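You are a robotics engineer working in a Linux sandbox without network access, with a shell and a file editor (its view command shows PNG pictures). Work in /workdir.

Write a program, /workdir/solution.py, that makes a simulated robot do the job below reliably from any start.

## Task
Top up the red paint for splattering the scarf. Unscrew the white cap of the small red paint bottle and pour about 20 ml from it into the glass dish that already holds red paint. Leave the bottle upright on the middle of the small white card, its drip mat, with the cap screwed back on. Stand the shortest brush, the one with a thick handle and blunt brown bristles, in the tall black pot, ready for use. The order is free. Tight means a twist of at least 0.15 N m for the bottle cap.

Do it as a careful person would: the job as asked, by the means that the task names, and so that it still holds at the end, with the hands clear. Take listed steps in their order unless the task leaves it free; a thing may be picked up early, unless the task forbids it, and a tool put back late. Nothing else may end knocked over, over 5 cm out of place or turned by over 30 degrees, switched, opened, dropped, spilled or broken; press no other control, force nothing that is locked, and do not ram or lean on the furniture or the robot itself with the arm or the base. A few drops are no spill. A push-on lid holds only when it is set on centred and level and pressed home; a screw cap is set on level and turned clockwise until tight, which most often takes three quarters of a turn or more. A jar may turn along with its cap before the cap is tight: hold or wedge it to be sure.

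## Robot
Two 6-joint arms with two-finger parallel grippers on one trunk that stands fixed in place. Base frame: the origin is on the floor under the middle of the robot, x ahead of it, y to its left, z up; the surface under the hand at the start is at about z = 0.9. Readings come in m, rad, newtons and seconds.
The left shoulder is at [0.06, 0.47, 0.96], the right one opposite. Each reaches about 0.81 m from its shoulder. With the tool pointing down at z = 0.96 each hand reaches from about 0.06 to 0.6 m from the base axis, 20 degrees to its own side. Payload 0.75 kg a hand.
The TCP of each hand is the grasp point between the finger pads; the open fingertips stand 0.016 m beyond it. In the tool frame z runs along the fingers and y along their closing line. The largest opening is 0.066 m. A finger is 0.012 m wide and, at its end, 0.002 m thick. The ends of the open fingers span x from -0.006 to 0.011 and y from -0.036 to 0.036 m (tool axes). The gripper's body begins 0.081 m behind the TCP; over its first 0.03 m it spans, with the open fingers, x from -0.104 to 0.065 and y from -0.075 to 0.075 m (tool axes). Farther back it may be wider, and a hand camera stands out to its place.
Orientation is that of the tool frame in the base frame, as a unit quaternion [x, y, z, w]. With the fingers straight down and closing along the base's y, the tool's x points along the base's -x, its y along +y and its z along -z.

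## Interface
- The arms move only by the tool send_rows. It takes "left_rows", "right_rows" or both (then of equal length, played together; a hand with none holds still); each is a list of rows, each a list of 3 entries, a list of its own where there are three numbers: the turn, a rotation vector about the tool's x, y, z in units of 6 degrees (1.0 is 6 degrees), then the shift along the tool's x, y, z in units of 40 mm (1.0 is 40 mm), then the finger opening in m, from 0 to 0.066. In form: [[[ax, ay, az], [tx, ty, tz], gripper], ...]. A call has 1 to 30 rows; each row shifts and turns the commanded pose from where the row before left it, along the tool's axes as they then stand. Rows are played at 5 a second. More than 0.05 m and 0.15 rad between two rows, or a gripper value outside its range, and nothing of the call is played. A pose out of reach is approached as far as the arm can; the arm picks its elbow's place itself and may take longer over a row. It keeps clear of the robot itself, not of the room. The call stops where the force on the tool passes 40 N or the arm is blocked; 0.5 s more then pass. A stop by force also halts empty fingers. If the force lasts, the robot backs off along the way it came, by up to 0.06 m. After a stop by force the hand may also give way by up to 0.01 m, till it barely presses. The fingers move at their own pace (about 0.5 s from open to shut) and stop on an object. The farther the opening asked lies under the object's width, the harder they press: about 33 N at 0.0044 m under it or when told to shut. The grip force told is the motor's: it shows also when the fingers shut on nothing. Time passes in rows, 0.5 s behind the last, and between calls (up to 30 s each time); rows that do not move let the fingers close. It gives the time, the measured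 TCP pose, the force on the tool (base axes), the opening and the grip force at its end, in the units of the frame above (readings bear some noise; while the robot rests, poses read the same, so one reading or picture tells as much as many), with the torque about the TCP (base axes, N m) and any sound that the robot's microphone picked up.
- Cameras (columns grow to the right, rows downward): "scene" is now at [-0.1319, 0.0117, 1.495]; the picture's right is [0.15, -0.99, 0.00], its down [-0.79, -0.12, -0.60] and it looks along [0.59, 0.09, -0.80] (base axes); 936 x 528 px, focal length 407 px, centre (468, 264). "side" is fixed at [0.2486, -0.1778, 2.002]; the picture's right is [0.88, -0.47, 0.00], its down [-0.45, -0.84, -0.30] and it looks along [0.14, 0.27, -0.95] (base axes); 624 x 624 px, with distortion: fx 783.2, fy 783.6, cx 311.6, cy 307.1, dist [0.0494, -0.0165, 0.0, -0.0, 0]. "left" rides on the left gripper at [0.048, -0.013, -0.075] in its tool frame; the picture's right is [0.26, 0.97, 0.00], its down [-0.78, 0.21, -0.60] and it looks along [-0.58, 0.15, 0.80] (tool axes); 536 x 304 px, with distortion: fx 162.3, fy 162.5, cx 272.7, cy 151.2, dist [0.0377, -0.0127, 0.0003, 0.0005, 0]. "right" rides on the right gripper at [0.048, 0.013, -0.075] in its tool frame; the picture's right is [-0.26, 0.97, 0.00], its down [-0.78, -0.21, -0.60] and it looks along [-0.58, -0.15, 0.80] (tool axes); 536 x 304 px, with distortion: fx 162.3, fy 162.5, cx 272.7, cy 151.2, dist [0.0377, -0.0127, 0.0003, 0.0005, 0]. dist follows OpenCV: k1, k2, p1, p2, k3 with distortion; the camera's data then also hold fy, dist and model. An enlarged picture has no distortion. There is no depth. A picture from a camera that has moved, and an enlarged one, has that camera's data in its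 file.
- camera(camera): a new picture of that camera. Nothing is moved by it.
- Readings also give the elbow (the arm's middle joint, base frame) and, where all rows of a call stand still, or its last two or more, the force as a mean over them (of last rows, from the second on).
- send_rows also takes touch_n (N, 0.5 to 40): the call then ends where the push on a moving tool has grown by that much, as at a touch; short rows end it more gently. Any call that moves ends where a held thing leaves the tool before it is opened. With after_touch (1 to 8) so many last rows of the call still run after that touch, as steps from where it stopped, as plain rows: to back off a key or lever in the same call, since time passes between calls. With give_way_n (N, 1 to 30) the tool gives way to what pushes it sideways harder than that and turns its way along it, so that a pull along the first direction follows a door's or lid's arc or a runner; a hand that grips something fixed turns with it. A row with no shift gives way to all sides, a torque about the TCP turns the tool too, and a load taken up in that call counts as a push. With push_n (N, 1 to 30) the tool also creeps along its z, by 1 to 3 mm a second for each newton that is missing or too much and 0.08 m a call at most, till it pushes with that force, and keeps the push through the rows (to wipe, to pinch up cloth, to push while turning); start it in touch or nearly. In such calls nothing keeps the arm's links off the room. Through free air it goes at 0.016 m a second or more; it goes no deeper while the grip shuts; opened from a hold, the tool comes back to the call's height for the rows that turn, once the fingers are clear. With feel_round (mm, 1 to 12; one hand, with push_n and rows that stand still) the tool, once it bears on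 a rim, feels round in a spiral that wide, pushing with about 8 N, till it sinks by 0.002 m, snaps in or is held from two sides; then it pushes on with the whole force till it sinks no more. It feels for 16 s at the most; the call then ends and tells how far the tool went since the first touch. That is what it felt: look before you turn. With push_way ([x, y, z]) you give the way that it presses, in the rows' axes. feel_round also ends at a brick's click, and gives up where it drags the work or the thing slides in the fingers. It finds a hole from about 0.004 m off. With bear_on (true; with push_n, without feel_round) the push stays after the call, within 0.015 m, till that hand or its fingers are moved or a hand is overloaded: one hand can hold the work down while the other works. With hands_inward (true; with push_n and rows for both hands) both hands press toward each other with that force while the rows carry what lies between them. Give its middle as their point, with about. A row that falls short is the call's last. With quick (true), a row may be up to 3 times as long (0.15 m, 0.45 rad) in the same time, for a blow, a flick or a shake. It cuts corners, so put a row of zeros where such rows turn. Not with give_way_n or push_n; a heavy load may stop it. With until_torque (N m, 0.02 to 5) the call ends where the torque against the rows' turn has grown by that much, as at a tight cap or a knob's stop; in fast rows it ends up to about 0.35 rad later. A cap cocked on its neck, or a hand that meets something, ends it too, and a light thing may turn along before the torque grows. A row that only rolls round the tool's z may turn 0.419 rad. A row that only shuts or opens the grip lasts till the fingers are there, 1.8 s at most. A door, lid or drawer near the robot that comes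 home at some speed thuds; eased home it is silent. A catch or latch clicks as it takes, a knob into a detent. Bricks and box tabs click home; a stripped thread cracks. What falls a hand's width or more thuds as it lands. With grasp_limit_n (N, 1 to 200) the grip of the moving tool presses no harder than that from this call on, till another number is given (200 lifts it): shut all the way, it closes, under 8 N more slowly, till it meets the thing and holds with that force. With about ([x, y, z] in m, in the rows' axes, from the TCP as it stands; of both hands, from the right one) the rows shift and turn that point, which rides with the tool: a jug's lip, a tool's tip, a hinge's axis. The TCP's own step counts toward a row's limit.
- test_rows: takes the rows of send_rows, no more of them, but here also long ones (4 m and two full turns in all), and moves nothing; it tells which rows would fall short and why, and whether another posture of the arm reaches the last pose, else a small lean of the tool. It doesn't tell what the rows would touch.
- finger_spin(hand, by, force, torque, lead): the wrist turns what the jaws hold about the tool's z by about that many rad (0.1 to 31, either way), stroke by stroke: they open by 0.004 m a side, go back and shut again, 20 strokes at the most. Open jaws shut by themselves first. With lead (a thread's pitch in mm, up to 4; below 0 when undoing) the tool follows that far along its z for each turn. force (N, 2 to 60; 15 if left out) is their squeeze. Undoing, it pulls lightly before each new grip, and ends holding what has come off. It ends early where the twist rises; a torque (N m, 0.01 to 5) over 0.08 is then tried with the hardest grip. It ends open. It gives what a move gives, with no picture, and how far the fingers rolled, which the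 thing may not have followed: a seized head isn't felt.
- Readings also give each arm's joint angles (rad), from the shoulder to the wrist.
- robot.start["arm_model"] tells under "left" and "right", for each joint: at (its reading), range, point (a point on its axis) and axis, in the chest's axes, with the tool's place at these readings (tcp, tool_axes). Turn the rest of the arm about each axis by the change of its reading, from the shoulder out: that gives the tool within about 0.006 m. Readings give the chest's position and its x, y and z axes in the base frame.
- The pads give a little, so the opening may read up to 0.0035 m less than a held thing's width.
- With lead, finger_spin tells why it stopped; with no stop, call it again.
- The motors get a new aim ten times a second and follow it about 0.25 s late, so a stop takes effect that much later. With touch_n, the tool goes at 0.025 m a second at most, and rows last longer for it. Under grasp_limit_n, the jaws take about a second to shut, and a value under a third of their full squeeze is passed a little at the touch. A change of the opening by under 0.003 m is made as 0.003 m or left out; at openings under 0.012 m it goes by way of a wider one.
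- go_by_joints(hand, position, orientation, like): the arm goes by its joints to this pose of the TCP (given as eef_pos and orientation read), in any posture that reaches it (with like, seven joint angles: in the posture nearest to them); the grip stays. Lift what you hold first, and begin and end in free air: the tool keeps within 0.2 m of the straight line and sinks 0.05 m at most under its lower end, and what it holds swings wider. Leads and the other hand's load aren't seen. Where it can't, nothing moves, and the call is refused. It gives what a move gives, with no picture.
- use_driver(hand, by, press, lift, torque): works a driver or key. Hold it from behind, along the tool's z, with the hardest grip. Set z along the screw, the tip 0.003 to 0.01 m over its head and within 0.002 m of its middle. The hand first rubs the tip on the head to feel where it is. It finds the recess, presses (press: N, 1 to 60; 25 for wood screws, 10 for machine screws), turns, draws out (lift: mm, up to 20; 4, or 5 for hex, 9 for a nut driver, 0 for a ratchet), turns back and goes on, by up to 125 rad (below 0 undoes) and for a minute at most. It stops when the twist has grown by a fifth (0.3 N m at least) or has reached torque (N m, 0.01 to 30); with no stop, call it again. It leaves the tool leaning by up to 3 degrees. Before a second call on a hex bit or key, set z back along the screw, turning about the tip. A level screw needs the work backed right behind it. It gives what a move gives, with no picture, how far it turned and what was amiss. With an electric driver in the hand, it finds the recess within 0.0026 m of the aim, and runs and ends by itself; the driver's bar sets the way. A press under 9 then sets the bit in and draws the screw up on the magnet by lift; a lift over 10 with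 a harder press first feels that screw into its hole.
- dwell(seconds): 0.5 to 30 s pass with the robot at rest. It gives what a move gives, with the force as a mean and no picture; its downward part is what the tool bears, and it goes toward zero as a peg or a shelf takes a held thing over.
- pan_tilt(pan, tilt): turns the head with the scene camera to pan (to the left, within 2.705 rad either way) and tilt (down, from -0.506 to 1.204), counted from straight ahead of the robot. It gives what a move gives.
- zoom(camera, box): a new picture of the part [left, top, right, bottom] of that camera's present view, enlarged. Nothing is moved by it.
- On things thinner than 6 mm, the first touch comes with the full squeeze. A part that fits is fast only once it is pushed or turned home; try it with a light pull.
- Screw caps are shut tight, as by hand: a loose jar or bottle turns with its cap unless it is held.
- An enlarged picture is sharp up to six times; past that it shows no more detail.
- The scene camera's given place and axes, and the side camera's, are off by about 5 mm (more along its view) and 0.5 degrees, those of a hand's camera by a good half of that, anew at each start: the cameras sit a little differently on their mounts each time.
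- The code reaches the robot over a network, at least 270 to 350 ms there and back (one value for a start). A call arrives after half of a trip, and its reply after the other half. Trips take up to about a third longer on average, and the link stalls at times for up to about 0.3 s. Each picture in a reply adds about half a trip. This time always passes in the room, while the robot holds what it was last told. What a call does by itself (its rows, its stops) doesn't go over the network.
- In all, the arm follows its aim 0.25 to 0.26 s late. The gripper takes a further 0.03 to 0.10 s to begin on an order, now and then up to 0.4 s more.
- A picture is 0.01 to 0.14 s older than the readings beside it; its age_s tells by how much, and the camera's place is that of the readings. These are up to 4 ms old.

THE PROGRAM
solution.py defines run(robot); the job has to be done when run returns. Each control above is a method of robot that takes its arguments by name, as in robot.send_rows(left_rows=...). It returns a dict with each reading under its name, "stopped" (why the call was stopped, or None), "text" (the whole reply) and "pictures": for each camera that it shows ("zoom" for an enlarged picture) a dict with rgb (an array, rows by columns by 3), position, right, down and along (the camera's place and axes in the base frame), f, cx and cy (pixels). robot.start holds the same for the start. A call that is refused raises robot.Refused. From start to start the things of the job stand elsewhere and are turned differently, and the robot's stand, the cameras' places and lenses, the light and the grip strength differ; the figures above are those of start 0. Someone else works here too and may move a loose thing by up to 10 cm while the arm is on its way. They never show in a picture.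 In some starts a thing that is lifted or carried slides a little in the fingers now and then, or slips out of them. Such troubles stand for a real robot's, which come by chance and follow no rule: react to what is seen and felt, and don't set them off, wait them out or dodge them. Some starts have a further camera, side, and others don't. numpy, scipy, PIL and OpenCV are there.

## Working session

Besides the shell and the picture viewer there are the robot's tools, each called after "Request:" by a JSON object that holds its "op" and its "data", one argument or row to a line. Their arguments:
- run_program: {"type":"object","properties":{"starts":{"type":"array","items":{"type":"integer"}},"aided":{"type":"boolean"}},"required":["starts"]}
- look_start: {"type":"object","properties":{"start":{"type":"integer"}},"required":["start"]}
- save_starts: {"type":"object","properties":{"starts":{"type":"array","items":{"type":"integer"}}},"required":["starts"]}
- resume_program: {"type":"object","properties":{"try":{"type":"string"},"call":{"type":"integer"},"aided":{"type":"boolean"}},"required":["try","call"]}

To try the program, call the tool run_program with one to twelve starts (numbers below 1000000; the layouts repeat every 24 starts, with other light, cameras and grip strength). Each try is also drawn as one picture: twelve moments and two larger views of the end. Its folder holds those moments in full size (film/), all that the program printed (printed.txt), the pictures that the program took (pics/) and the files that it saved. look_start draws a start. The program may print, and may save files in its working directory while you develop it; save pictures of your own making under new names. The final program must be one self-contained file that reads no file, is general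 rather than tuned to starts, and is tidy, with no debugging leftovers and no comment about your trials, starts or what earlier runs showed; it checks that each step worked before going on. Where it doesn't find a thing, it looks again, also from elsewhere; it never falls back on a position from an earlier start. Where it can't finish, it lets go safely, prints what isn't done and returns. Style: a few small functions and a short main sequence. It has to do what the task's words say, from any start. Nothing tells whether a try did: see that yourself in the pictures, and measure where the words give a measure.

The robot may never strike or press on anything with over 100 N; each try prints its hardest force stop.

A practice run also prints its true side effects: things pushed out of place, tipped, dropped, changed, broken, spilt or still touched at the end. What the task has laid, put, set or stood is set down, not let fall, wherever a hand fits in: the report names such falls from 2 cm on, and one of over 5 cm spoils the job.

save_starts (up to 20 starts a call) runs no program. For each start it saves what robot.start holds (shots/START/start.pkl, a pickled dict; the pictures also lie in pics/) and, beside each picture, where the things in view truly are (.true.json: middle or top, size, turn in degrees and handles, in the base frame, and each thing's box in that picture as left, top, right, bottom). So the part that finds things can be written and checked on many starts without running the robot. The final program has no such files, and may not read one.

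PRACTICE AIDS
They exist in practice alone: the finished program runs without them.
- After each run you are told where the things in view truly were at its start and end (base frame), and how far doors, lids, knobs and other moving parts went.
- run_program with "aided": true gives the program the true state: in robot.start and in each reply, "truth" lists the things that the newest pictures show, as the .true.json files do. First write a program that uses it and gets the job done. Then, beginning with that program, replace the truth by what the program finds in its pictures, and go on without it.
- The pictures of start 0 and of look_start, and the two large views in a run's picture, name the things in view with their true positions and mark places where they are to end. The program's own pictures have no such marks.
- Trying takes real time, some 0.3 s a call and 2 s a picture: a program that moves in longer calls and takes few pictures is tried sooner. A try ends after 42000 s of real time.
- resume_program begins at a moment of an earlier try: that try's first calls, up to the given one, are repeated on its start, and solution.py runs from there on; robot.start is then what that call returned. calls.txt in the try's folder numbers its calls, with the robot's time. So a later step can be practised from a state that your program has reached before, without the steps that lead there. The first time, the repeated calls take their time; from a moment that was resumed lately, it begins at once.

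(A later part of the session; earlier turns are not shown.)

```bash
cd /workdir; cat src/e_cell.py src/f_moves.py
```

```text
# ---------------------------------------------------------------- the work place

CYLINDERS = {"pot": (0.041, 0.126), "dish": (0.035, 0.037), "bottle": (0.018, 0.1), "cap": (0.016, 0.022)}
LYING = {"brush": 0.007, "fallen bottle": 0.0172}
LANDMARKS = ("card", "pot", "dish", "bottle")
CLUTTER_HEIGHT, FARTHEST = 0.17, 0.46
HEAD_SPREAD = np.array([0.005, 0.005, 0.008, 0.012, 0.012, 0.012])
ARM_SPREAD = np.r_[np.array([1, 0.5, 0.5, 2.5, 2, 3]) * DEG, np.array([6, 3, 3, 2, 2, 3.5]) * MM, [0.25 * DEG] * 3]


class Cell:
    """The robot and what it knows about the table."""

    def __init__(self, robot):
        self.robot, self.rng = robot, np.random.default_rng(1)
        self.left, self.right = self.arms = Arm(robot, "left"), Arm(robot, "right")
        self.left.twin, self.right.twin = self.right, self.left
        self.head = np.zeros(6)
        self.places, self.shapes, self.clutter = {"table edge": shift(0.15, 0, TABLE)}, {}, NOTHING
        self.camera, self.earlier, self.loose = None, None, ["table edge", *LANDMARKS, "brush"]
        self.spot, self.grip = None, None
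        self.first_level, self.tilt, self.amiss = None, 70 * DEG, None

    def looks(self, name):
        """The name of the shape that a thing has just now."""
        return self.shapes.get(name, name)

    def aim_head(self, pan=0.0, tilt=0.75):
        self.robot.pan_tilt(pan=pan, tilt=tilt)
        self.camera = View(self.robot.camera(camera="scene")["pictures"]["scene"])

    def block(self, view):
        view.blockers = carry(inv(view.pose), np.vstack([arm.balls(loaded=False) for arm in self.arms])) + [0, 0, 0, 2 * MM]
        return view

    def zoom(self, point, radius):
        """An enlarged scene picture of what lies within the radius of a point."""
        self.camera.pose = self.camera.read @ motion(self.head)
        middle = self.camera.project(np.array(point, float))
        half = self.camera.f * radius / np.linalg.norm(point - self.camera.pose[:3, 3])
        half = np.minimum(max(half, 45) * np.array([1.77, 1]), self.camera.size / 2)
        middle = np.clip(middle, half, self.camera.size - half)
        box = np.r_[middle - half, middle + half].round().astype(int).tolist()
        view = View(self.robot.zoom(camera="scene", box=box)["pictures"]["zoom"])
        view.pose = view.read @ motion(self.head)
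        return self.block(view)

    def overview(self):
        return self.zoom([0.47, -0.03, TABLE], 0.33)

    def snapshot(self, arm):
        """A picture from a hand's camera."""
        arm.wait()
        view = View(self.robot.camera(camera=arm.hand)["pictures"][arm.hand])
        view.pose = arm.camera_pose(arm.q, view.read, arm.error)
        self.block(view)
        view.blockers = view.blockers[view.blockers[:, 2] > view.blockers[:, 3] + 5 * MM]
        return view

    def inset(self, points):
        """How far points lie inside the table's edge."""
        return apply(inv(self.places["table edge"]), points)[..., 0]

    def near_edge(self, inset, y):
        edge = self.places["table edge"]
        return shift(*(edge @ shift(inset, y - edge[1, 3]))[:3, 3])

    def obstacles(self, without=()):
        """The table and the things on it as upright cylinders."""
        found = [[*(self.places["table edge"] @ shift(100))[:2, 3], 100, TABLE - 0.02 * ("table" in without)]]
        for name, place in self.places.items():
            if name not in without and self.looks(name) in LYING:
                found.extend([x, y, r + 2 * MM, z + r] for x, y, z, r in carry(place, SHAPES[self.looks(name)]))
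            elif name not in without and name in CYLINDERS:
                found.append([*place[:2, 3], CYLINDERS[name][0], TABLE + CYLINDERS[name][1]])
            if name == "pot" and "brush" not in self.loose:
                found.append([*place[:2, 3], 0.05, TABLE + 0.15])
        return np.vstack([found, NOTHING if "clutter" in without else self.clutter])

    def room(self, arm, without=(), **shape):
        """A function that tells the arm's clearance from everything else at given joint angles."""
        cylinders, others = self.obstacles(without), arm.twin.balls()

        def clearance(q):
            spheres = arm.balls(q, **shape)
            return min(gaps(spheres, cylinders).min(), ball_gap(spheres, others))
        return clearance

    def exposure(self, arm, path):
        """The length of a way, counted manifold where it takes a load high or near the table's edge."""
        if not arm.holds:
            return len(path)
        load = np.array([apply(arm.pose_at(q) @ arm.in_hand, SHAPES[arm.holds][:, :3].mean(0)) for q in path])
        return (1 + ((load[:, 2] - TABLE) / 0.1) ** 2 * (1 + np.maximum(0.15 - self.inset(load), 0) / 0.03)).sum()

    def route(self, arm, goal, without=(), margin=0.025):
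        """Joint angles, a row apart, on a free way to the goal: direct, or the least exposed of some by raised postures."""
        clearance = self.room(arm, without)

        def leg(a, b):
            n = int(np.ceil(max(abs(b - a) @ [0.7, 0.7, 0.45, 0.15, 0.2, 0] / 0.04, abs(b - a).sum() / 0.13, 1)))
            return list(np.linspace(a, b, n + 1)[1:])

        def raised(q):
            return q + self.rng.uniform(0.3, 1.2) * self.rng.normal([0, -0.2, -0.1, 0, 0, 0], [0.15, 0.25, 0.25, 0.3, 0.3, 0.3])
        ends = [(arm.pose_at(q)[:3, 3], clearance(q)) for q in (arm.q, goal)]

        def free(q):
            point = arm.pose_at(q)[:3, 3]
            need = min(margin, *(max(gap, 0) * 0.8 + 0.1 * np.linalg.norm(point - end) - 2 * MM for end, gap in ends))
            return (q > JOINT_LOW).all() and (q < JOINT_HIGH).all() and q[2] > 0.4 and point[0] > 0.1 and clearance(q) > need
        best, least = None, np.inf
        for attempt in range(600):
            vias = [[], [raised((arm.q + goal) / 2)], [raised(arm.q), raised(goal)]][attempt and 1 + attempt % 2]
            stops = [arm.q, *vias, goal]
            path = [q for a, b in zip(stops, stops[1:]) for q in leg(a, b)]
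            if self.exposure(arm, path) < least and all(free(q) for q in vias + path[::4] + path):
                best, least = path, self.exposure(arm, path)
            if best and (attempt == 0 or attempt > (400 if arm.holds else 40)):
                break
        if not best:
            raise Trouble(f"the {arm.hand} arm finds no free way")
        return best

    def travel(self, arm, goal, without=()):
        """Take the arm to the joint angles through free air."""
        arm.play(self.route(arm, goal, without))

    def park(self, *arms):
        for arm in arms or self.arms:
            goal = min(arm.postures(tool_pose([0.25, -0.5 * SIGN[arm.hand], 1.16], 0, np.pi / 2)), key=lambda q: abs(q[3]))
            if abs(goal - arm.q).max() > 0.15:
                self.travel(arm, goal)


# ---------------------------------------------------------------- finding things

def fit_poses(views, things, reach):
    """Fit things, each (outline, guess, spread, pivot), to pictures of which the first has the trusted camera.

    Gives their poses and the edges' support for each.
    """
    n = len(things)
    spread = np.concatenate([thing[2] for thing in things] + [[0.002] * 3 + [0.015] * 3] * (len(views) - 1))

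    def pose(i, x):
        _, guess, _, pivot = things[i]
        return guess @ pivot @ motion(x[6 * i:]) @ inv(pivot)

    def camera(k, x):
        return views[k].pose @ motion(x[6 * (n + k - 1):]) if k else views[0].pose
    sightings = [(view, things[i][0], lambda x, i=i, k=k: inv(camera(k, x)) @ pose(i, x))
                 for i in range(n) for k, view in enumerate(views)]
    x, roll = np.zeros(len(spread)), min(max(spread[3:6]), 8 * DEG)
    for share in (1, 0.4):
        matches = [m for sighting in sightings for m in overlay_matches([sighting], x, spread, reach * share, roll * share)]
        x = refine(sightings, solve(matches, x, spread, 2), spread, (7, 4, 2.5, 2))
    sketch(sightings, x)  #D
    return [pose(i, x) for i in range(n)], [support(sightings[i * len(views):][:len(views)], x) for i in range(n)]


def fit_on_table(view, name, guess, reach=40, doubt=(0.02, 0.02)):
    """The pose of a thing that rests on the table, from one picture, and the edges' support."""
    spread = [*doubt, 1e-6, 1e-6, 1e-6, 0.2 if name in YAWS else 1e-6]
    (pose,), (held,) = fit_poses([view], [(OUTLINES[name], guess, spread, np.eye(4))], reach)
    return pose, held


def close_up(cell, name, place):
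    return cell.zoom(place[:3, 3] + UP * CYLINDERS.get(name, (0, 0))[1] / 2, 0.095)


def search(cell, view, maps, name, enlarge):
    """Note a thing's shape and place, if a picture shows it by its colours and its outline. Tells whether it does."""
    places = WORK_AREA[(cell.inset(WORK_AREA) > -0.02) & (cell.inset(WORK_AREA) < FARTHEST)]
    if name == "bottle" and "dish" in cell.places:
        places = places[np.linalg.norm(places - cell.places["dish"][:3, 3], axis=1) > 0.055]
    guesses = [(score * odds, shape, guess) for shape, odds in GUISES.get(name, {name: 1}).items()
               for score, guess in candidates(view, maps, shape, places)]
    best, seen = 0.33, None
    for score, shape, guess in sorted(guesses, key=first_item, reverse=True):
        if score > best:
            if enlarge and (seen is None or apart(guess, seen) > 0.03):
                seen, view = guess, close_up(cell, name, guess)
            place, held = fit_on_table(view, shape, guess)
            if score * held > best:
                best, cell.shapes[name], cell.places[name] = score * held, shape, place
    log("search", cell.looks(name), best, cell.places[name][:2, 3] if best > 0.33 else None)  #D
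    return best > 0.33


def find_clutter(cell, view, maps):
    """Whatever else stands on the table, as tall thin cylinders."""
    known = [np.c_[np.tile([x, y], (5, 1)), np.linspace(TABLE, top, 5), [radius + 0.015] * 5]
             for x, y, radius, top in cell.obstacles(["clutter"])[1:]]
    view.blockers = np.vstack([view.blockers, carry(inv(view.pose), np.vstack(known))])
    points = apply(inv(view.pose), WORK_AREA)
    odd = sample(np.maximum(maps["bare"], maps["white"]), view.pixels(points)) < 0.4
    odd &= view.inside(view.pixels(points)) & (cell.inset(WORK_AREA) > 0.02)
    odd[odd] = ~view.hidden(points[odd] * 1.1)
    odd = odd.reshape(-1, len(np.unique(WORK_AREA[:, 0]))).astype(np.uint8)
    odd = cv2.erode(odd, np.ones((4, 4), np.uint8))[::3, ::3] > 0
    spots = WORK_AREA.reshape(-1, len(np.unique(WORK_AREA[:, 0])), 3)[::3, ::3][odd]
    return np.c_[spots[:, :2], np.tile([0.012, TABLE + CLUTTER_HEIGHT], (len(spots), 1))]


def viewpoints(cell):
    """Pictures of the table, each with whether it can be enlarged: from the head, the head turned, and the free hands."""
    yield cell.overview(), True
    try:
        for pan, tilt in ((0.3, 0.9), (-0.3, 0.6)):
            cell.aim_head(pan, tilt)
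            yield cell.overview(), True
    finally:
        cell.aim_head()
    for arm in cell.arms:
        if arm.grip:
            for q in arm.postures(tool_pose([0.38, -0.13 * SIGN[arm.hand], 1.17], 0, np.pi / 2, np.pi / 2 * SIGN[arm.hand]))[:1]:
                cell.travel(arm, q)
                view = cell.snapshot(arm)
                cell.park(arm)
                yield view, False


def survey(cell, *names):
    """Find the things anew, from as many viewpoints as it takes."""
    missing, first = list(names), None
    with closing(viewpoints(cell)) as views:
        for view, enlarge in views:
            maps = colour_maps(view, None if first else cell.earlier)
            first = first or (view, maps)
            missing = [name for name in missing if not search(cell, view, maps, name, enlarge)]
            if not missing:
                return first
    raise Trouble(f"the {missing[0]} was not found")


def survey_all(cell):
    """With the arms out of the way, find everything on the table. The picture is kept, with the brush blacked out."""
    cell.park()
    view, maps = survey(cell, *cell.loose)
    cell.clutter = find_clutter(cell, view, maps)
    if "brush" in cell.loose:
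        ends = view.project(apply(cell.places["brush"], grid([-72, 72], 0, 8))).astype(int)
        cv2.line(view.lab, *ends.tolist(), (0, 0, 0), 12)
        cell.earlier = view


# ---------------------------------------------------------------- calibration

def lookouts(cell, arm, count):
    """Well spread postures high over the table from which the hand's camera sees the landmarks."""
    camera = View(cell.robot.start["pictures"][arm.hand])
    mount = inv(Arm(cell.robot, arm.hand).read) @ camera.read
    camera.blockers = carry(inv(mount), hand_balls(OPEN)[:2 * len(FINGER)]) + [0, 0, 0, 8 * MM]
    marks = np.array([cell.places[name][:3, 3] for name in LANDMARKS])
    good, clearance = [], cell.room(arm)
    for _ in range(20000):
        point = cell.rng.uniform([0.2, -0.3, 1.06], [0.5, 0.3, 1.2])
        heading, pitch, roll = cell.rng.uniform([-0.7, 0.3, -3], [0.7, 1.7, 3])
        T = tool_pose(point, bearing(arm.hand, point) + heading, pitch, roll)
        seen = apply(inv(T @ mount), marks)
        shows = (seen[:, 2] > 0) & camera.inside(camera.pixels(seen), 60) & ~camera.hidden(seen)
        if shows[0] and shows.sum() >= 3 and seen[0, 2] < 0.33 and apply(T, GRIPPER_BODY[:, :3])[:, 2].min() > 1.08:
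            good += [q for q in arm.postures(T) if q[4] > 0.25 and abs(q[3]) < 1.4 and q[2] > 0.9 and clearance(q) > 0.025]
        if len(good) >= 40:
            break
    good, chosen = np.array(good), []
    for _ in range(min(count, len(good))):
        spacing = cdist(good * [1, 1, 1, 1, 1, 0.5], np.array(chosen or [good.mean(0)]) * [1, 1, 1, 1, 1, 0.5]).min(1)
        chosen.append(good[spacing.argmax()])
    return sorted(chosen, key=lambda q: q[5])


def adjust(cell, zooms, shots):
    """Fit the errors of the head and the arms and the landmarks' places to all pictures at once."""
    first = {name: 36 + 3 * i for i, name in enumerate(LANDMARKS)}
    spread = np.r_[HEAD_SPREAD, ARM_SPREAD, ARM_SPREAD, [0.05, 0.05, 0.1], [0.05, 0.05, 1e-6] * 3]
    x = np.r_[cell.head, cell.left.error, cell.right.error, np.zeros(12)]

    def place(name, x):
        dx, dy, yaw = x[first[name]:][:3]
        return cell.places[name] @ shift(dx, dy) @ turn(2, yaw)

    def sighting(view, name, camera):
        return view, OUTLINES[cell.looks(name)], lambda x: inv(camera(x)) @ place(name, x)
    sightings = [sighting(view, name, lambda x, view=view: view.read @ motion(x[:6])) for name, view in zooms.items()]
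    matches = edge_matches(sightings, x, 4)
    for arm, q, view in shots:
        at = 6 + 15 * cell.arms.index(arm)
        rough = [sighting(view, name, lambda x, view=view: view.read @ motion(x[:6])) for name in zooms]
        seen = [sighting(view, name, lambda x, a=arm, q=q, view=view, at=at: a.camera_pose(q, view.read, x[at:at + 15]))
                for name in zooms]
        alone = [(view, outline, lambda y, pose=pose: pose(np.r_[y, x[6:]])) for _, outline, pose in rough]
        loose, y = np.array([0.008] * 3 + [0.04] * 3), np.zeros(6)
        y = solve(overlay_matches(alone, y, 3 * loose, 50, 7 * DEG), y, loose * [0.3, 0.3, 0.3, 1, 1, 1], 2)
        y = refine(alone, y, loose)
        if support(alone, y) > 0.35:
            matches += [(view, s[2], *m[2:]) for s, m in zip(seen, edge_matches(alone, y, 3))]
            sightings += seen
    for noise in (10, 3, 1):
        x = solve(matches, x, spread, noise)
    x = refine(sightings, x, spread, (6, 4, 2.5, 2))
    cell.head, cell.left.error, cell.right.error = x[:6], x[6:21], x[21:36]
    fit = support(sightings, x)
    for name in zooms:
        cell.places[name] = place(name, x)
    return fit


def calibrate(cell):
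    """Look at the landmarks with all cameras, giving the tall pot a wide berth while the arms' errors are unknown."""
    cell.clutter = np.vstack([cell.clutter, [*cell.places["pot"][:2, 3], 0.15, TABLE + 0.14]])
    zooms = {name: close_up(cell, name, cell.places[name]) for name in LANDMARKS}
    adjust(cell, zooms, [])
    shots = []
    for arm in cell.arms:
        for q in lookouts(cell, arm, 6):
            cell.travel(arm, q)
            view = cell.snapshot(arm)
            shots.append((arm, arm.q, view))
        cell.park(arm)
    return adjust(cell, zooms, shots)


def prepare(cell):
    """Find the things and calibrate the cameras and the arms on them, again if one was moved meanwhile."""
    cell.park()
    cell.aim_head()
    survey_all(cell)
    fit = calibrate(cell)
    before = dict(cell.places)
    survey_all(cell)
    log("calibrated", fit, [apart(before[name], cell.places[name]) / MM for name in LANDMARKS])  #D
    if fit < 0.6 or max(apart(before[name], cell.places[name]) for name in LANDMARKS) > 0.005:
        raise Trouble("the calibration does not agree with the pictures")
# ---------------------------------------------------------------- choosing poses, picking and placing

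AMPLE, LIFT = 0.03, 0.035
NO_WAY = (0, None, None)
# How wide the fingers open for a grip, and the least and the most that they read when shut on it.
JAWS = {"brush": (0.032, 0.007, 0.016), "bottle": (0.054, 0.023, 0.034), "cap": (0.054, 0.025, 0.0305), "body": (OPEN, 0.024, 0.034)}


def ease(q):
    """How far a posture is from stretch, a straight wrist and the joints' ends, on the scale of a clearance."""
    ends = min((q - JOINT_LOW).min(), (JOINT_HIGH - q).min())
    return AMPLE * min((q[2] - 0.55) / 0.5, (abs(q[4]) - 0.12) / 0.35, (ends - 0.03) / 0.3)


def merit(values):
    """A worst-case score, with the mean as a tie-breaker."""
    values = np.minimum(values, AMPLE)
    return values.min() + 0.2 * values.mean() * (values.min() > 0)


def best_way(cell, arm, ways, without=(), start=None, **shape):
    """Of several ways (lists of poses) the roomiest one: its score, itself and the joint angles at its start."""
    clearance, best = cell.room(arm, without, **shape), NO_WAY
    for way in ways:
        for q in [start] if start is not None else [q for q in arm.postures(way[0]) if abs(q[3]) < 1.9]:
            path = arm.follow([T for a, b in zip(way, way[1:]) for T in between(a, b, 0.03, 0.2)], q)
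            if path is None:
                continue
            eases = [ease(p) for p in [q] + path]
            if merit(eases + [AMPLE] * len(eases)) > best[0]:
                score = merit(eases + [clearance(p) for p in [q] + path]) * (1 - 0.03 * abs(q[3]) - 0.01 * abs(q[5]))
                best = max(best, (score, way, q), key=first_item)
    return best


def require(plan, what):
    if plan[0] <= 0:
        raise Trouble(f"there is no room to {what}")
    return plan[1:]


def look_at(cell, arm, name):
    """Make sure with a hand's camera that a thing is about where it is thought to be, and note its exact place.

    A camera that looks along the table tells the place only sideways, and the head's has to confirm it.
    """
    shape, known, level = cell.looks(name), cell.places[name], arm.pose[2, 2] > -0.3
    fits = [fit_on_table(cell.snapshot(arm), shape, known, 30, (1e-6 if level else 0.008, 0.008))]
    if level:
        fits.append(fit_on_table(close_up(cell, name, known), shape, known))
    log("look", name, [((inv(known) @ place)[:2, 3] / MM, held) for place, held in fits])  #D
    if fits[-1][1] < 0.45 or max(apart(place, known) for place, _ in fits) > 0.012:
        raise Trouble(f"the {name} is not where it was")
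    cell.places[name] = fits[0][0]


def close_on(cell, arm, name, grip, jaws):
    """Steer by the hand's camera to the grip, a pose in the thing's frame, and shut the fingers; if need be less deep."""
    look_at(cell, arm, name)
    for back in (0, 3 * MM):
        arm.line(behind(cell.places[name] @ grip, back), 0.005, MM)
        in_hand = inv(arm.pose) @ cell.places[name]
        arm.shut()
        log("grasp", name, arm.hand, arm.opening, cell.robot.last[arm.hand + "_grip_force"])  #D
        if JAWS[jaws][1] < arm.opening < JAWS[jaws][2]:
            arm.in_hand = shift(y=-(in_hand @ grip)[1, 3]) @ in_hand
            return
        arm.open()
    raise Trouble(f"the {arm.hand} hand missed the {name}")


def grasp(cell, arm, name, way, q, jaws):
    """Go to the start of the way and grasp the thing at its second pose."""
    grip = inv(cell.places[name]) @ way[1]
    arm.open(JAWS[jaws][0])
    cell.travel(arm, q)
    look_at(cell, arm, name)
    arm.line(behind(cell.places[name] @ grip, 0.035), tolerance=2 * MM)
    close_on(cell, arm, name, grip, jaws)


def follow_slide(cell, arm):
    """See anew where the held thing sits in the hand. It can only have slid along the finger pads."""
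    views = [cell.snapshot(arm), cell.zoom(arm.pose[:3, 3], 0.09)]
    arm.check_hold()
    dump(arm, views)  #D
    spread, best = [0.008, 0.0005, 0.008, 0.005, 0.15, 0.005], (0, None)
    for swing, outwards in ((0, 0), (0.25, 0), (-0.25, 0), (0, 0.01), (0, -0.01), (0.5, 0), (-0.5, 0)):
        guess = shift(z=outwards) @ turn(1, swing) @ arm.in_hand
        (pose,), (held,) = fit_poses(views, [(OUTLINES[arm.holds], arm.pose @ guess, spread, inv(guess))], 30)
        best = max(best, (held - 0.1 * abs(swing), inv(arm.pose) @ pose), key=first_item)
        if best[0] > 0.7:
            break
    log("held", arm.holds, best[1] is not None and twist(best[1] @ inv(arm.in_hand)) / MM, best[0], truth_in_hand(arm))  #D
    if best[0] < 0.4:
        raise Trouble(f"the {arm.holds} in the {arm.hand} hand cannot be made out")
    arm.in_hand = best[1]


def pick_up(cell, arm, name, way, q):
    """Grasp a thing on the way and lift it to the way's end."""
    grasp(cell, arm, name, way, q, name)
    arm.holds = cell.looks(name)
    arm.line(way[-1] @ inv(way[1]) @ arm.pose, tolerance=0.01)
    follow_slide(cell, arm)


def let_go(arm):
    arm.open()
    arm.line(behind(arm.pose, 0.07), 0.007, 0.01)


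def kind(shape):
    return shape.split()[-1]


def over_table(T, opening):
    """The tool's pose set a little lower, as far as the fingers stay off the table."""
    return above(T, max(-2 * MM, TABLE - lowest(carry(T, hand_balls(opening)))))


def plan_put(cell, arm, shape, grip, place):
    """The best way to set down a thing held by this grip. One that stands is turned as suits the arm."""
    opening = JAWS[kind(shape)][0]
    ends = [over_table(place @ turn(2, yaw) @ grip, opening) for yaw in ([0] if shape in LYING else np.arange(0, 360, 15) * DEG)]
    ways = [[above(T, LIFT), T, behind(T, 0.07)] for T in ends]
    return best_way(cell, arm, ways, [kind(shape), "table"], opening=opening, loaded=False)


def put_down(cell, arm, place, look=True):
    """Carry the held thing to a place on the table and set it down."""
    shape = arm.holds
    way, q = require(plan_put(cell, arm, shape, inv(arm.in_hand), place), f"put the {shape} down")
    place = upright(way[1] @ arm.in_hand, place)
    cell.travel(arm, q, [kind(shape)])
    if look:
        follow_slide(cell, arm)
    goal = over_table(arm.tool_for(place), arm.opening)
    arm.line(above(goal, 0.022), tolerance=3 * MM)
    arm.sink(goal)
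    cell.shapes[kind(shape)], cell.places[kind(shape)] = shape, place
    let_go(arm)


# ---------------------------------------------------------------- things that lie

def lying_grips(shape, alongs, slants):
    """The tool in a lying thing's frame, slanted towards its -x, the fingertips just clear of the table."""
    grips, fingers = [], hand_balls(JAWS[kind(shape)][0])[:2 * len(FINGER)]
    for along, slant, lean, roll in product(alongs, np.array(slants) * DEG, [0] if shape == "brush" else [0, -0.35, 0.35], (0, np.pi)):
        T = shift(along, 0, LYING[shape]) @ turn(0, lean) @ tool_pose([0, 0, 0], np.pi, slant, roll) @ shift(-0.004)
        grips.append(T @ shift(z=(MM - lowest(carry(T, fingers))) / T[2, 2]))
    return [T for T in grips if lowest(carry(T, GRIPPER_BODY)) > 8 * MM]


def plan_take(cell, arm, name, grip, place):
    """The way to take a lying thing. One that juts out over the table's edge is lifted inwards."""
    T, jut = place @ grip, 0.01 - cell.inset(apply(place, SHAPES[cell.looks(name)][:, :3])).min()
    way = [behind(T, 0.07), T, shift(np.clip(2 * jut, 0, 0.07), 0, LIFT) @ T]
    return best_way(cell, arm, [way], [name, "table"], opening=JAWS[name][0])


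def best_take(cell, name, uses, place):
    """Of the uses, each (score, arm, grip), the best one for a thing that lies at the place."""
    best = NO_WAY
    for score, arm, grip in sorted(uses, key=first_item, reverse=True):
        if score > best[0]:
            best = max(best, (min(score, plan_take(cell, arm, name, grip, place)[0]), arm, grip), key=first_item)
    return best


def plan_relay(cell, name, uses):
    """The best (score, arm, grip, place) by which to lay a thing handier on the table first."""
    shape, best = cell.looks(name), NO_WAY
    takes = [(plan_take(cell, arm, name, grip, cell.places[name])[0], arm, grip)
             for arm in cell.arms for grip in lying_grips(shape, (0.037, -0.01, -0.035), (70, 90, 110, 125, 140))]
    others = np.vstack([cell.obstacles([name])[1:], [*cell.places["card"][:2, 3], 0.065, TABLE + 0.02]])
    for inset, y, yaw in product((0.04, 0.08), np.arange(-0.3, 0.16, 0.05), np.arange(0, 360, 30) * DEG):
        place = cell.near_edge(inset + LYING[shape] + 0.045 * abs(np.cos(yaw)), y) @ turn(2, yaw)
        free = 2 * gaps(carry(place, SHAPES[shape]), others).min()
        onward = min(free, best_take(cell, name, [use for use in uses if use[0] > best[0]], place)[0]) if free > best[0] else 0
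        if onward > best[0]:
            score, arm, grip = best_take(cell, name, takes, place)
            score = min(score, onward) * (1 - 2 * (0.08 - inset)) - 0.01 * apart(place, cell.places[name])
            best = max(best, (score, arm, grip, place), key=first_item)
    return best


def take_lying(cell, name, grips, plan_use):
    """Pick a lying thing up by the grip that best suits its use, and give the arm. One that lies awkwardly is first laid handier."""
    def pick(arm, grip):
        pick_up(cell, arm, name, *require(plan_take(cell, arm, name, grip, cell.places[name]), f"take the {name}"))
        return arm
    uses = [(plan_use(arm, grip)[0], arm, grip) for arm in cell.arms for grip in grips]
    direct = best_take(cell, name, uses, cell.places[name])
    relay = plan_relay(cell, name, uses) if direct[0] < 0.02 else NO_WAY
    log("lying plans", name, direct[0], relay[0])  #D
    if relay[0] > max(1.2 * direct[0], 0):
        put_down(cell, pick(*relay[1:3]), relay[3])
        survey_all(cell)
        direct = best_take(cell, name, uses, cell.places[name])
    return pick(*require(direct, f"take the {name}"))
```

```bash
cd /workdir; cat src/d_arm.py src/g_brush.py src/h_bottle.py
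```

```text
# ---------------------------------------------------------------- the arms

OPEN = 0.066
NOTHING = np.zeros((0, 4))
FINGER_TAPER = 0.35
FRICTION = np.array([0.0025, 0.015, 0.008, 0.003, 0.0035, 0.003])


class Trouble(Exception):
    """A step did not work out."""


def finger_balls():
    """One finger, on the +y side of a shut gripper, as balls in the tool's frame."""
    parts = []
    for z in (13.5, 10.5, 7, 3, -1.5, -7, -13, -20, -29, -39, -51, -64):
        low, high, inner, radius = (np.interp(-z, [-16, 42, 58], v)
                                    for v in ([-3, -24, -29], [11, 29, 29], [0, 4, 5], [2, 12, 13]))
        parts.append(balls(grid(np.linspace(low + radius, high - radius, 4), inner + radius, z), radius))
    return np.vstack(parts)


FINGER = finger_balls()
GRIPPER_BODY = np.vstack([
    balls(grid([-7, 7], np.linspace(-63, 63, 9), -90), 17),
    balls(grid([-98, -74], [-12, 12], [-107, -125]), 16),
    balls(grid([-50, -30], 0, -124), 20),
    balls(grid([30, 53], [-13, 13], -87), 15),
    balls(grid(0, 0, [-135, -165, -200]), 38)])


def hand_balls(opening):
    finger = FINGER + [0, opening / 2, 0, 0]
    return np.vstack([finger, finger * [1, -1, 1, 1], GRIPPER_BODY])


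class Arm:
    """One arm. Its joints q are as read; its poses are true ones, as far as its error is known."""

    def __init__(self, robot, hand):
        self.robot, self.hand, self.twin = robot, hand, None
        self.error = np.zeros(15)
        self.grip = self.wide = OPEN
        self.holds, self.in_hand, self.width, self.stand = None, np.eye(4), OPEN, None
        self.take_in(robot.start, np.delete(robot.start[hand + "_joint angles"], 2))

    def take_in(self, reply, aimed=None):
        """Take in a reply's readings. The lag is how far friction holds the joints behind their aim.

        The fingers stand in a V, so they close further as a bottle held from the side creeps towards the palm.
        """
        if self.stand is not None:
            self.in_hand = shift(z=(reply[self.hand + "_opening"] - self.opening) / FINGER_TAPER) @ self.in_hand
        q = np.delete(reply[self.hand + "_joint angles"], 2)
        self.lag = np.clip((self.q + self.lag if aimed is None else aimed) - q, -FRICTION, FRICTION)
        self.q, self.opening = q, reply[self.hand + "_opening"]
        self.read = shift(*reply[self.hand + "_eef_pos"])
        self.read[:3, :3] = Rotation.from_quat(reply[self.hand + "_orientation"]).as_matrix()
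        self.torque = -self.read[:3, 2] @ reply[self.hand + "_moment"]

    def note(self, reply, aimed=None):
        self.take_in(reply, aimed)
        self.twin.take_in(reply)
        if reply["stopped"]:
            self.lag = np.zeros(6)
        return reply["stopped"]

    def wait(self, seconds=0.5):
        self.note(self.robot.dwell(seconds=seconds))

    def pose_at(self, q):
        return shift(*self.error[6:9]) @ links(self.hand, q + self.error[:6])[2]

    @property
    def pose(self):
        return self.pose_at(self.q) @ inv(links(self.hand, self.q)[2]) @ self.read

    @property
    def thing(self):
        """The pose of what the hand holds."""
        return self.pose @ self.in_hand

    def tool_for(self, pose):
        return pose @ inv(self.in_hand)

    def camera_pose(self, q, read, error):
        """Where the hand's camera truly is, given its read pose, joint offsets, base shift and mount error."""
        true = shift(*error[6:9]) @ links(self.hand, q + error[:6])[2]
        return true @ inv(links(self.hand, q)[2]) @ read @ motion(error[9:])

    def postures(self, T):
        return postures(self.hand, shift(*-self.error[6:9]) @ T, self.error[:6])

    def follow(self, poses, q=None):
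        """Joint angles along the poses, without a jump, or None."""
        path = [self.q if q is None else q]
        for T in poses:
            near = [q for q in self.postures(T) if abs(q - path[-1]).max() < 0.6]
            if not near:
                return None
            path.append(near[0])
        return path[1:]

    def balls(self, q=None, opening=None, loaded=True):
        """The hand, its load and the forearm as balls (x, y, z, radius)."""
        elbow, wrist, T = links(self.hand, (self.q if q is None else q) + self.error[:6])
        load = carry(self.in_hand, SHAPES[self.holds]) if self.holds and loaded else NOTHING
        hand = np.vstack([hand_balls(opening or self.opening), load])
        return np.vstack([carry(T, hand), balls(np.linspace(wrist, elbow, 7)[1:], 40)]) + np.r_[self.error[6:9], 0]

    def send(self, steps, aimed=None, **options):
        """Play steps (shift and rotation vector) as rows. Gives the reason if they were stopped."""
        rows = [[(v[3:] / (6 * DEG)).tolist(), (v[:3] / 0.04).tolist(), self.grip] for v in steps]
        return self.note(self.robot.send_rows(**{self.hand + "_rows": rows}, **options), aimed)

    def play(self, path, boost=1.0):
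        """Go through the joint angles, a row each, aiming ahead of them by the joints' friction."""
        for first in range(0, len(path), 30):
            steps, q, lag = [], self.q, self.lag
            aim = links(self.hand, q + lag)[2]
            part = path[first:first + 30]
            for i, goal in enumerate(part):
                ahead = part[min(i + 2, len(part) - 1)] - q
                lag = lag + boost * np.clip(abs(ahead) / 0.002 - 0.5, 0, 1) * (FRICTION * np.sign(ahead) - lag)
                q, v = goal, twist(inv(aim) @ links(self.hand, goal + lag)[2])
                steps.append(v / max(1, np.linalg.norm(v[:3]) / 0.049, np.linalg.norm(v[3:]) / 0.149))
                aim = aim @ motion(steps[-1])
            stopped = self.send(steps, q + lag)
            if stopped:
                raise Trouble(f"the {self.hand} arm was stopped ({stopped})")

    def trace(self, poses):
        path = self.follow(poses)
        if path is None:
            raise Trouble(f"the {self.hand} arm cannot follow its way")
        self.play(path)

    def line(self, goal, step=0.01, tolerance=0.005):
        """Move straight to a pose, close in on it, and take back the aim so that the joints do not creep on."""
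        self.trace(between(self.pose, goal, step, 6 * step))
        for slack in np.array([0, 0, 0, 0.3, 0.6, 0.9, 1.2, 1.5]) * MM:
            miss = twist(inv(self.pose) @ goal)
            if max(np.linalg.norm(miss[:3]), np.linalg.norm(miss[3:]) / 8) < tolerance + slack:
                break
            self.play(self.follow([goal]) or [], boost=0.7)
        self.send([twist(inv(links(self.hand, self.q + self.lag)[2]) @ links(self.hand, self.q)[2])], self.q)
        log("line", self.hand, (self.pose[:3, 3] - goal[:3, 3]) / MM)  #D

    def sink(self, goal, step=0.0025, press=0.009):
        """Lower the tool in short steps, steering with the wrist, till it is at the goal or something holds it up.

        That shows in how far it trails its aim: by press near the goal, and by more where it is still high.
        """
        def nudge(v):
            aimed = self.follow([self.pose_at(self.q + self.lag) @ motion(v)])
            if not aimed:
                raise Trouble(f"the {self.hand} hand cannot go down")
            return self.send([v], aimed[0])
        self.trace([above(self.pose, -1.5 * MM)])
        height, trail, stopped = (self.pose - goal)[2, 3], 0, None
        while height > 0 and trail < press + max(0, height - 0.008) and not stopped:
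            miss = (inv(self.pose) @ above(goal, height))[:3, 3]
            aside = 0.7 * miss / max(1, np.linalg.norm(miss) / 0.004)
            stopped = nudge(np.r_[aside - step * self.pose[2, :3], np.cross(UP, aside) / HAND])
            before, height = height, (self.pose - goal)[2, 3]
            trail = max(0, trail + step - (before - height))
            TRAIL.append((self.pose - goal)[:3, 3] / MM)  #D
        if trail > 0.003 and not stopped:
            nudge(np.r_[(trail - 0.003) * self.pose[2, :3], 0, 0, 0])
        log("sink", self.hand, trail / MM, twist(inv(goal) @ self.pose)[3:] / DEG, trail_text())  #D

    def roll(self, end, pitch=0.0, rate=0.1, **options):
        """Roll the tool towards this reading of its last joint, along a thread, by one call's worth at most."""
        angle = np.clip(end - self.q[5], -30 * rate, 30 * rate)
        count = min(30, int(abs(angle) / rate) + 1)
        step = np.array([0, 0, pitch / (2 * np.pi), 0, 0, 1]) * SIGN[self.hand] * angle / count
        return self.send([step] * count, **options)

    def open(self, opening=None):
        """Open the fingers, by default as wide as they were last."""
        self.grip = self.wide = opening or self.wide
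        self.holds = self.stand = None
        self.send(np.zeros((2, 6)))

    def shut(self, force=200):
        self.grip = 0.0
        self.send(np.zeros((2, 6)), grasp_limit_n=force)
        self.width = self.opening

    def check_hold(self):
        """Make sure that the shut fingers still have between them what they were shut on."""
        if self.grip or self.opening < max(self.width / 2, 0.004):
            self.holds = self.stand = None
            raise Trouble(f"the {self.hand} hand holds nothing")
# ---------------------------------------------------------------- the brush

FERRULE, HANDLE_END, BRUSH_OPENING = 0.045, -0.0735, JAWS["brush"][0]
POT_FLOOR, POT_WALL = 0.007, np.c_[circle(38, 0, 48)[:, :2], np.tile([0.0025, 0.125], (48, 1))]


def stands_in_pot(grip):
    """For each lean the lowest pose in the pot's frame at which the hand can let go, and how far the brush then sinks."""
    found = []
    for lean in np.arange(-10, 25, 8) * DEG:
        fits = []
        for offset in np.arange(-24, 25, 4) * MM:
            for drop in np.arange(2, 30, 2) * MM:
                height = POT_FLOOR + drop + (FERRULE - HANDLE_END) * np.cos(lean)
                pose = shift(offset, 0, height) @ turn(1, lean - np.pi / 2) @ shift(-FERRULE, 0, -0.007)
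                if gaps(carry(pose, SHAPES["brush"]), POT_WALL).min() < 6 * MM:
                    break
                room = gaps(carry(pose @ grip, hand_balls(BRUSH_OPENING)), POT_WALL).min()
                if room > 4 * MM:
                    fits.append((drop - 0.1 * room - HANDLE_END * (np.cos(lean) - np.cos(27 * DEG)), pose))
                    break
        found += sorted(fits, key=first_item)[:1]
    return found


def plan_stand(cell, arm, grip):
    """The best way to lower the brush into the pot when it is held by this grip."""
    pot, plans = cell.places["pot"][:3, 3], [NO_WAY]
    for sink, pose in stands_in_pot(grip):
        ends = [shift(*pot) @ turn(2, bearing(arm.hand, pot) + off) @ pose @ grip for off in np.arange(-60, 61, 15) * DEG]
        ways = [[above(T, 0.14), T] for T in ends]
        score, way, q = best_way(cell, arm, ways, ["pot", "brush"], opening=BRUSH_OPENING, loaded=False)
        plans.append((score * np.interp(sink, [0.012, 0.022, 0.04], [1, 0.5, 0.1]), way, q))
    return max(plans, key=first_item)


def lower_into_pot(cell, arm):
    """Carry the brush over the pot, see that both are as planned, and stand it inside on its handle."""
    for _ in range(3):
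        way, q = require(plan_stand(cell, arm, inv(arm.in_hand)), "stand the brush in the pot")
        cell.travel(arm, q, ["brush"])
        in_pot = inv(cell.places["pot"]) @ way[1] @ arm.in_hand
        follow_slide(cell, arm)
        survey(cell, "pot")
        goal = arm.tool_for(cell.places["pot"] @ in_pot)
        if np.linalg.norm((goal - way[1])[:3, 3]) < 0.008 and angle_between(goal[:3, 2], way[1][:3, 2]) < 5 * DEG:
            arm.line(above(goal, 0.14), tolerance=3 * MM)
            arm.line(above(goal, 0.03), tolerance=2 * MM)
            arm.line(goal, 0.004, 1.5 * MM)
            arm.open()
            arm.line(above(behind(arm.pose, 0.04), 0.04), 0.006, 0.01)
            return
    raise Trouble("the brush could not be brought over the pot")


def brush_in_pot(cell):
    """Whether something bright stands in the pot's dark mouth."""
    cell.park()
    survey(cell, "pot")
    view = close_up(cell, "pot", cell.places["pot"])
    mouth = apply(cell.places["pot"], np.vstack([circle(radius, 125, 90) for radius in range(2, 33)]))
    light = sample(view.lab, view.project(mouth))[:, 0]
    log("in pot", np.percentile(light, [10, 50, 90, 96, 98, 99]))  #D
    return np.percentile(light, 99.3) > np.median(light) + 30


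def stand_brush(cell):
    """Stand the brush in the pot, bristles up."""
    if not brush_in_pot(cell):
        survey_all(cell)
        grips = lying_grips("brush", [FERRULE], (55, 66, 78, 90))
        lower_into_pot(cell, take_lying(cell, "brush", grips, lambda arm, grip: plan_stand(cell, arm, grip)))
        if not brush_in_pot(cell):
            raise Trouble("the brush is not in the pot")
    del cell.places["brush"]
# ---------------------------------------------------------------- carrying and holding the bottle

CAP_GRIP, SHOULDER_GRIP, BODY_GRIP, POUR_LIFT = 0.095, 0.056, 0.04, 0.066
# About so far the held bottle has slid down when its base no longer shows in the hand's camera.
OUT_OF_VIEW = 0.024


def plan_reach(cell, arm, place, pitch, roll):
    """The best way to reach a bottle standing at the place, by its cap if that is on, and to lift it."""
    point = place[:3, 3] + UP * (CAP_GRIP - 2 * MM if cell.looks("bottle") == "bottle" else SHOULDER_GRIP)
    grips = [tool_pose(point, bearing(arm.hand, point) + off, pitch, roll) for off in np.arange(-60, 61, 15) * DEG]
    ways = [[behind(T, 0.07), T, above(T, LIFT)] for T in grips]
    return best_way(cell, arm, ways, ["bottle"], opening=JAWS["bottle"][0])


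def take_standing(cell, target):
    """Pick the standing bottle up so that it can be stood at the target, and give the arm."""
    plans = []
    for arm, pitch, roll in product([arm for arm in cell.arms if not arm.holds], np.array([80, 65, 50, 35]) * DEG, (0, np.pi)):
        take, put = (plan_reach(cell, arm, place, pitch, roll) for place in (cell.places["bottle"], target))
        plans.append((min(take[0], put[0]) * (1 + 0.1 * pitch), arm, *take[1:]))
    arm, way, q = require(max(plans, key=first_item), "carry the bottle")
    pick_up(cell, arm, "bottle", way, q)
    return arm


def take_fallen(cell, target):
    """Pick the fallen bottle up by its cap so that it can be stood at the target, and give the arm."""
    grips = lying_grips("fallen bottle", [0.044], (35, 45, 55))
    arm = take_lying(cell, "bottle", grips, lambda arm, grip: plan_put(cell, arm, "bottle", inv(FALLEN_AXIS) @ grip, target))
    arm.holds, arm.in_hand = "bottle", arm.in_hand @ FALLEN_AXIS
    return arm


def carry_bottle(cell, target):
    """Stand the bottle at the target, and see that it stands."""
    take = take_fallen if cell.looks("bottle") in LYING else take_standing
    put_down(cell, take(cell, target), target)
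    survey_all(cell)
    if cell.looks("bottle") in LYING:
        raise Trouble("the bottle has fallen over")


def plan_hold(cell, place):
    """The best way for the left hand to the body of a bottle at the place, if the right one can turn its cap there."""
    grips = [tool_pose(place[:3, 3] + UP * BODY_GRIP, heading, 0.03) for heading in np.arange(-20, 11, 10) * DEG]
    score, way, q = best_way(cell, cell.left, [[behind(T, 0.06), T] for T in grips], ["bottle"], opening=OPEN)
    top = tool_pose(place[:3, 3] + UP * CAP_GRIP, 0, np.pi / 2)
    spin = best_way(cell, cell.right, [[above(top, 0.08), top]], ["bottle"], opening=OPEN)[0]
    swept = gaps(np.array([[*top[:3, 3] + UP * 0.1, 0.125]]), cell.obstacles(["bottle"])[1:]).min()
    return min(score, spin, swept, 2 * (cell.inset(place[:3, 3]) - 0.02)) + 0.3 * min(score, spin), way, q


def work_spot(cell):
    """A free spot near the table's edge, where both hands can get at the bottle."""
    spots = [cell.near_edge(0.04, y) for y in np.arange(-0.2, 0.06, 0.02)]
    others = cell.obstacles(["bottle"])[1:]
    return max(spots, key=lambda spot: min(plan_hold(cell, spot)[0], gaps(carry(spot, BOTTLE_BALLS), others).min()))


def hold_bottle(cell):
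    """Bring the bottle to the work spot and take its body in the left hand."""
    arm = cell.left
    survey_all(cell)
    spot = work_spot(cell)
    if cell.looks("bottle") in LYING or plan_hold(cell, cell.places["bottle"])[0] < 0.6 * plan_hold(cell, spot)[0]:
        carry_bottle(cell, spot)
    cell.spot = cell.places["bottle"]
    grasp(cell, arm, "bottle", *require(plan_hold(cell, cell.spot), "hold the bottle"), "body")
    arm.holds, arm.stand, cell.grip = "bottle", arm.pose, arm.in_hand


def base_slide(arm, view):
    """How far the held bottle lies up its axis from where it is thought to be, by where its red begins. None if that is out of view."""
    heights = np.arange(-40, 24, 0.5)
    red = redness(view, apply(arm.thing, grid(0, 0, heights))[:, None] + circle(5, 0, 6) @ arm.thing[:3, :3].T).mean(1)
    steps = [red[i:i + 10].mean() - red[i - 16:i].mean() for i in range(16, len(red) - 10)]
    log("slide", heights[16 + np.argmax(steps)], max(steps))  #D
    return heights[16 + np.argmax(steps)] * MM if max(steps) > 0.55 else None


def follow_base(cell):
    """See how far the held bottle has slid along its axis. Tells whether it is still well held."""
    arm = cell.left
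    slide = base_slide(arm, cell.snapshot(arm))
    arm.check_hold()
    arm.in_hand = arm.in_hand @ shift(z=(arm.in_hand - cell.grip)[0, 3] - OUT_OF_VIEW if slide is None else slide)
    down, _, outwards = (arm.in_hand - cell.grip)[:3, 3]
    log("base", down / MM, outwards / MM, arm.opening, truth_in_hand(arm))  #D
    return abs(down) < 0.011 and outwards > -0.005


def lifted(arm):
    return arm.thing[2, 3] > TABLE + 0.015


def stand_held_bottle(cell):
    """Stand the bottle that the left hand holds where it was taken, without letting go."""
    def standing(height):
        return shift(*(arm.stand @ (cell.grip - arm.in_hand))[:3, 3]) @ above(arm.stand, height)
    arm = cell.left
    if lifted(arm):
        arm.line(above(arm.stand, POUR_LIFT), 0.015, 0.01)
        follow_base(cell)
        arm.line(standing(0.018), tolerance=3 * MM)
    if arm.thing[2, 3] > TABLE + 0.004:
        arm.sink(standing(-0.006))
    arm.check_hold()


def regrip_bottle(cell):
    """Stand the bottle down, see where it stands, and take it afresh as at first."""
    arm = cell.left
    stand_held_bottle(cell)
    stand, guess = arm.stand, shift(*(arm.thing - arm.stand @ cell.grip)[:2, 3]) @ cell.spot
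    arm.open()
    place, held = fit_on_table(cell.zoom(guess[:3, 3] + UP * 0.07, 0.06), cell.looks("bottle"), guess)
    log("regrip", (place - guess)[:2, 3] / MM, (place - cell.spot)[:2, 3] / MM, held, truth("paint bottle"))  #D
    if held < 0.45 or apart(place, guess) > 0.015:
        raise Trouble("the bottle does not stand where it was put")
    arm.line(shift(*(place - cell.spot)[:2, 3]) @ stand, 0.004, 1.5 * MM)
    arm.shut()
    log("regripped", arm.opening)  #D
    arm.check_hold()
    arm.holds, arm.stand, arm.in_hand, cell.places["bottle"] = "bottle", stand, cell.grip, place


def place_bottle(cell):
    """Stand the bottle on the middle of the card and see that it is there."""
    def placed_well():
        log("on card", apart(cell.places["bottle"], cell.places["card"]) / MM)  #D
        return cell.looks("bottle") not in LYING and apart(cell.places["bottle"], cell.places["card"]) < 0.006
    survey_all(cell)
    if not placed_well():
        carry_bottle(cell, cell.places["card"])
    if not placed_well():
        raise Trouble("the bottle is not on the middle of the card")
```

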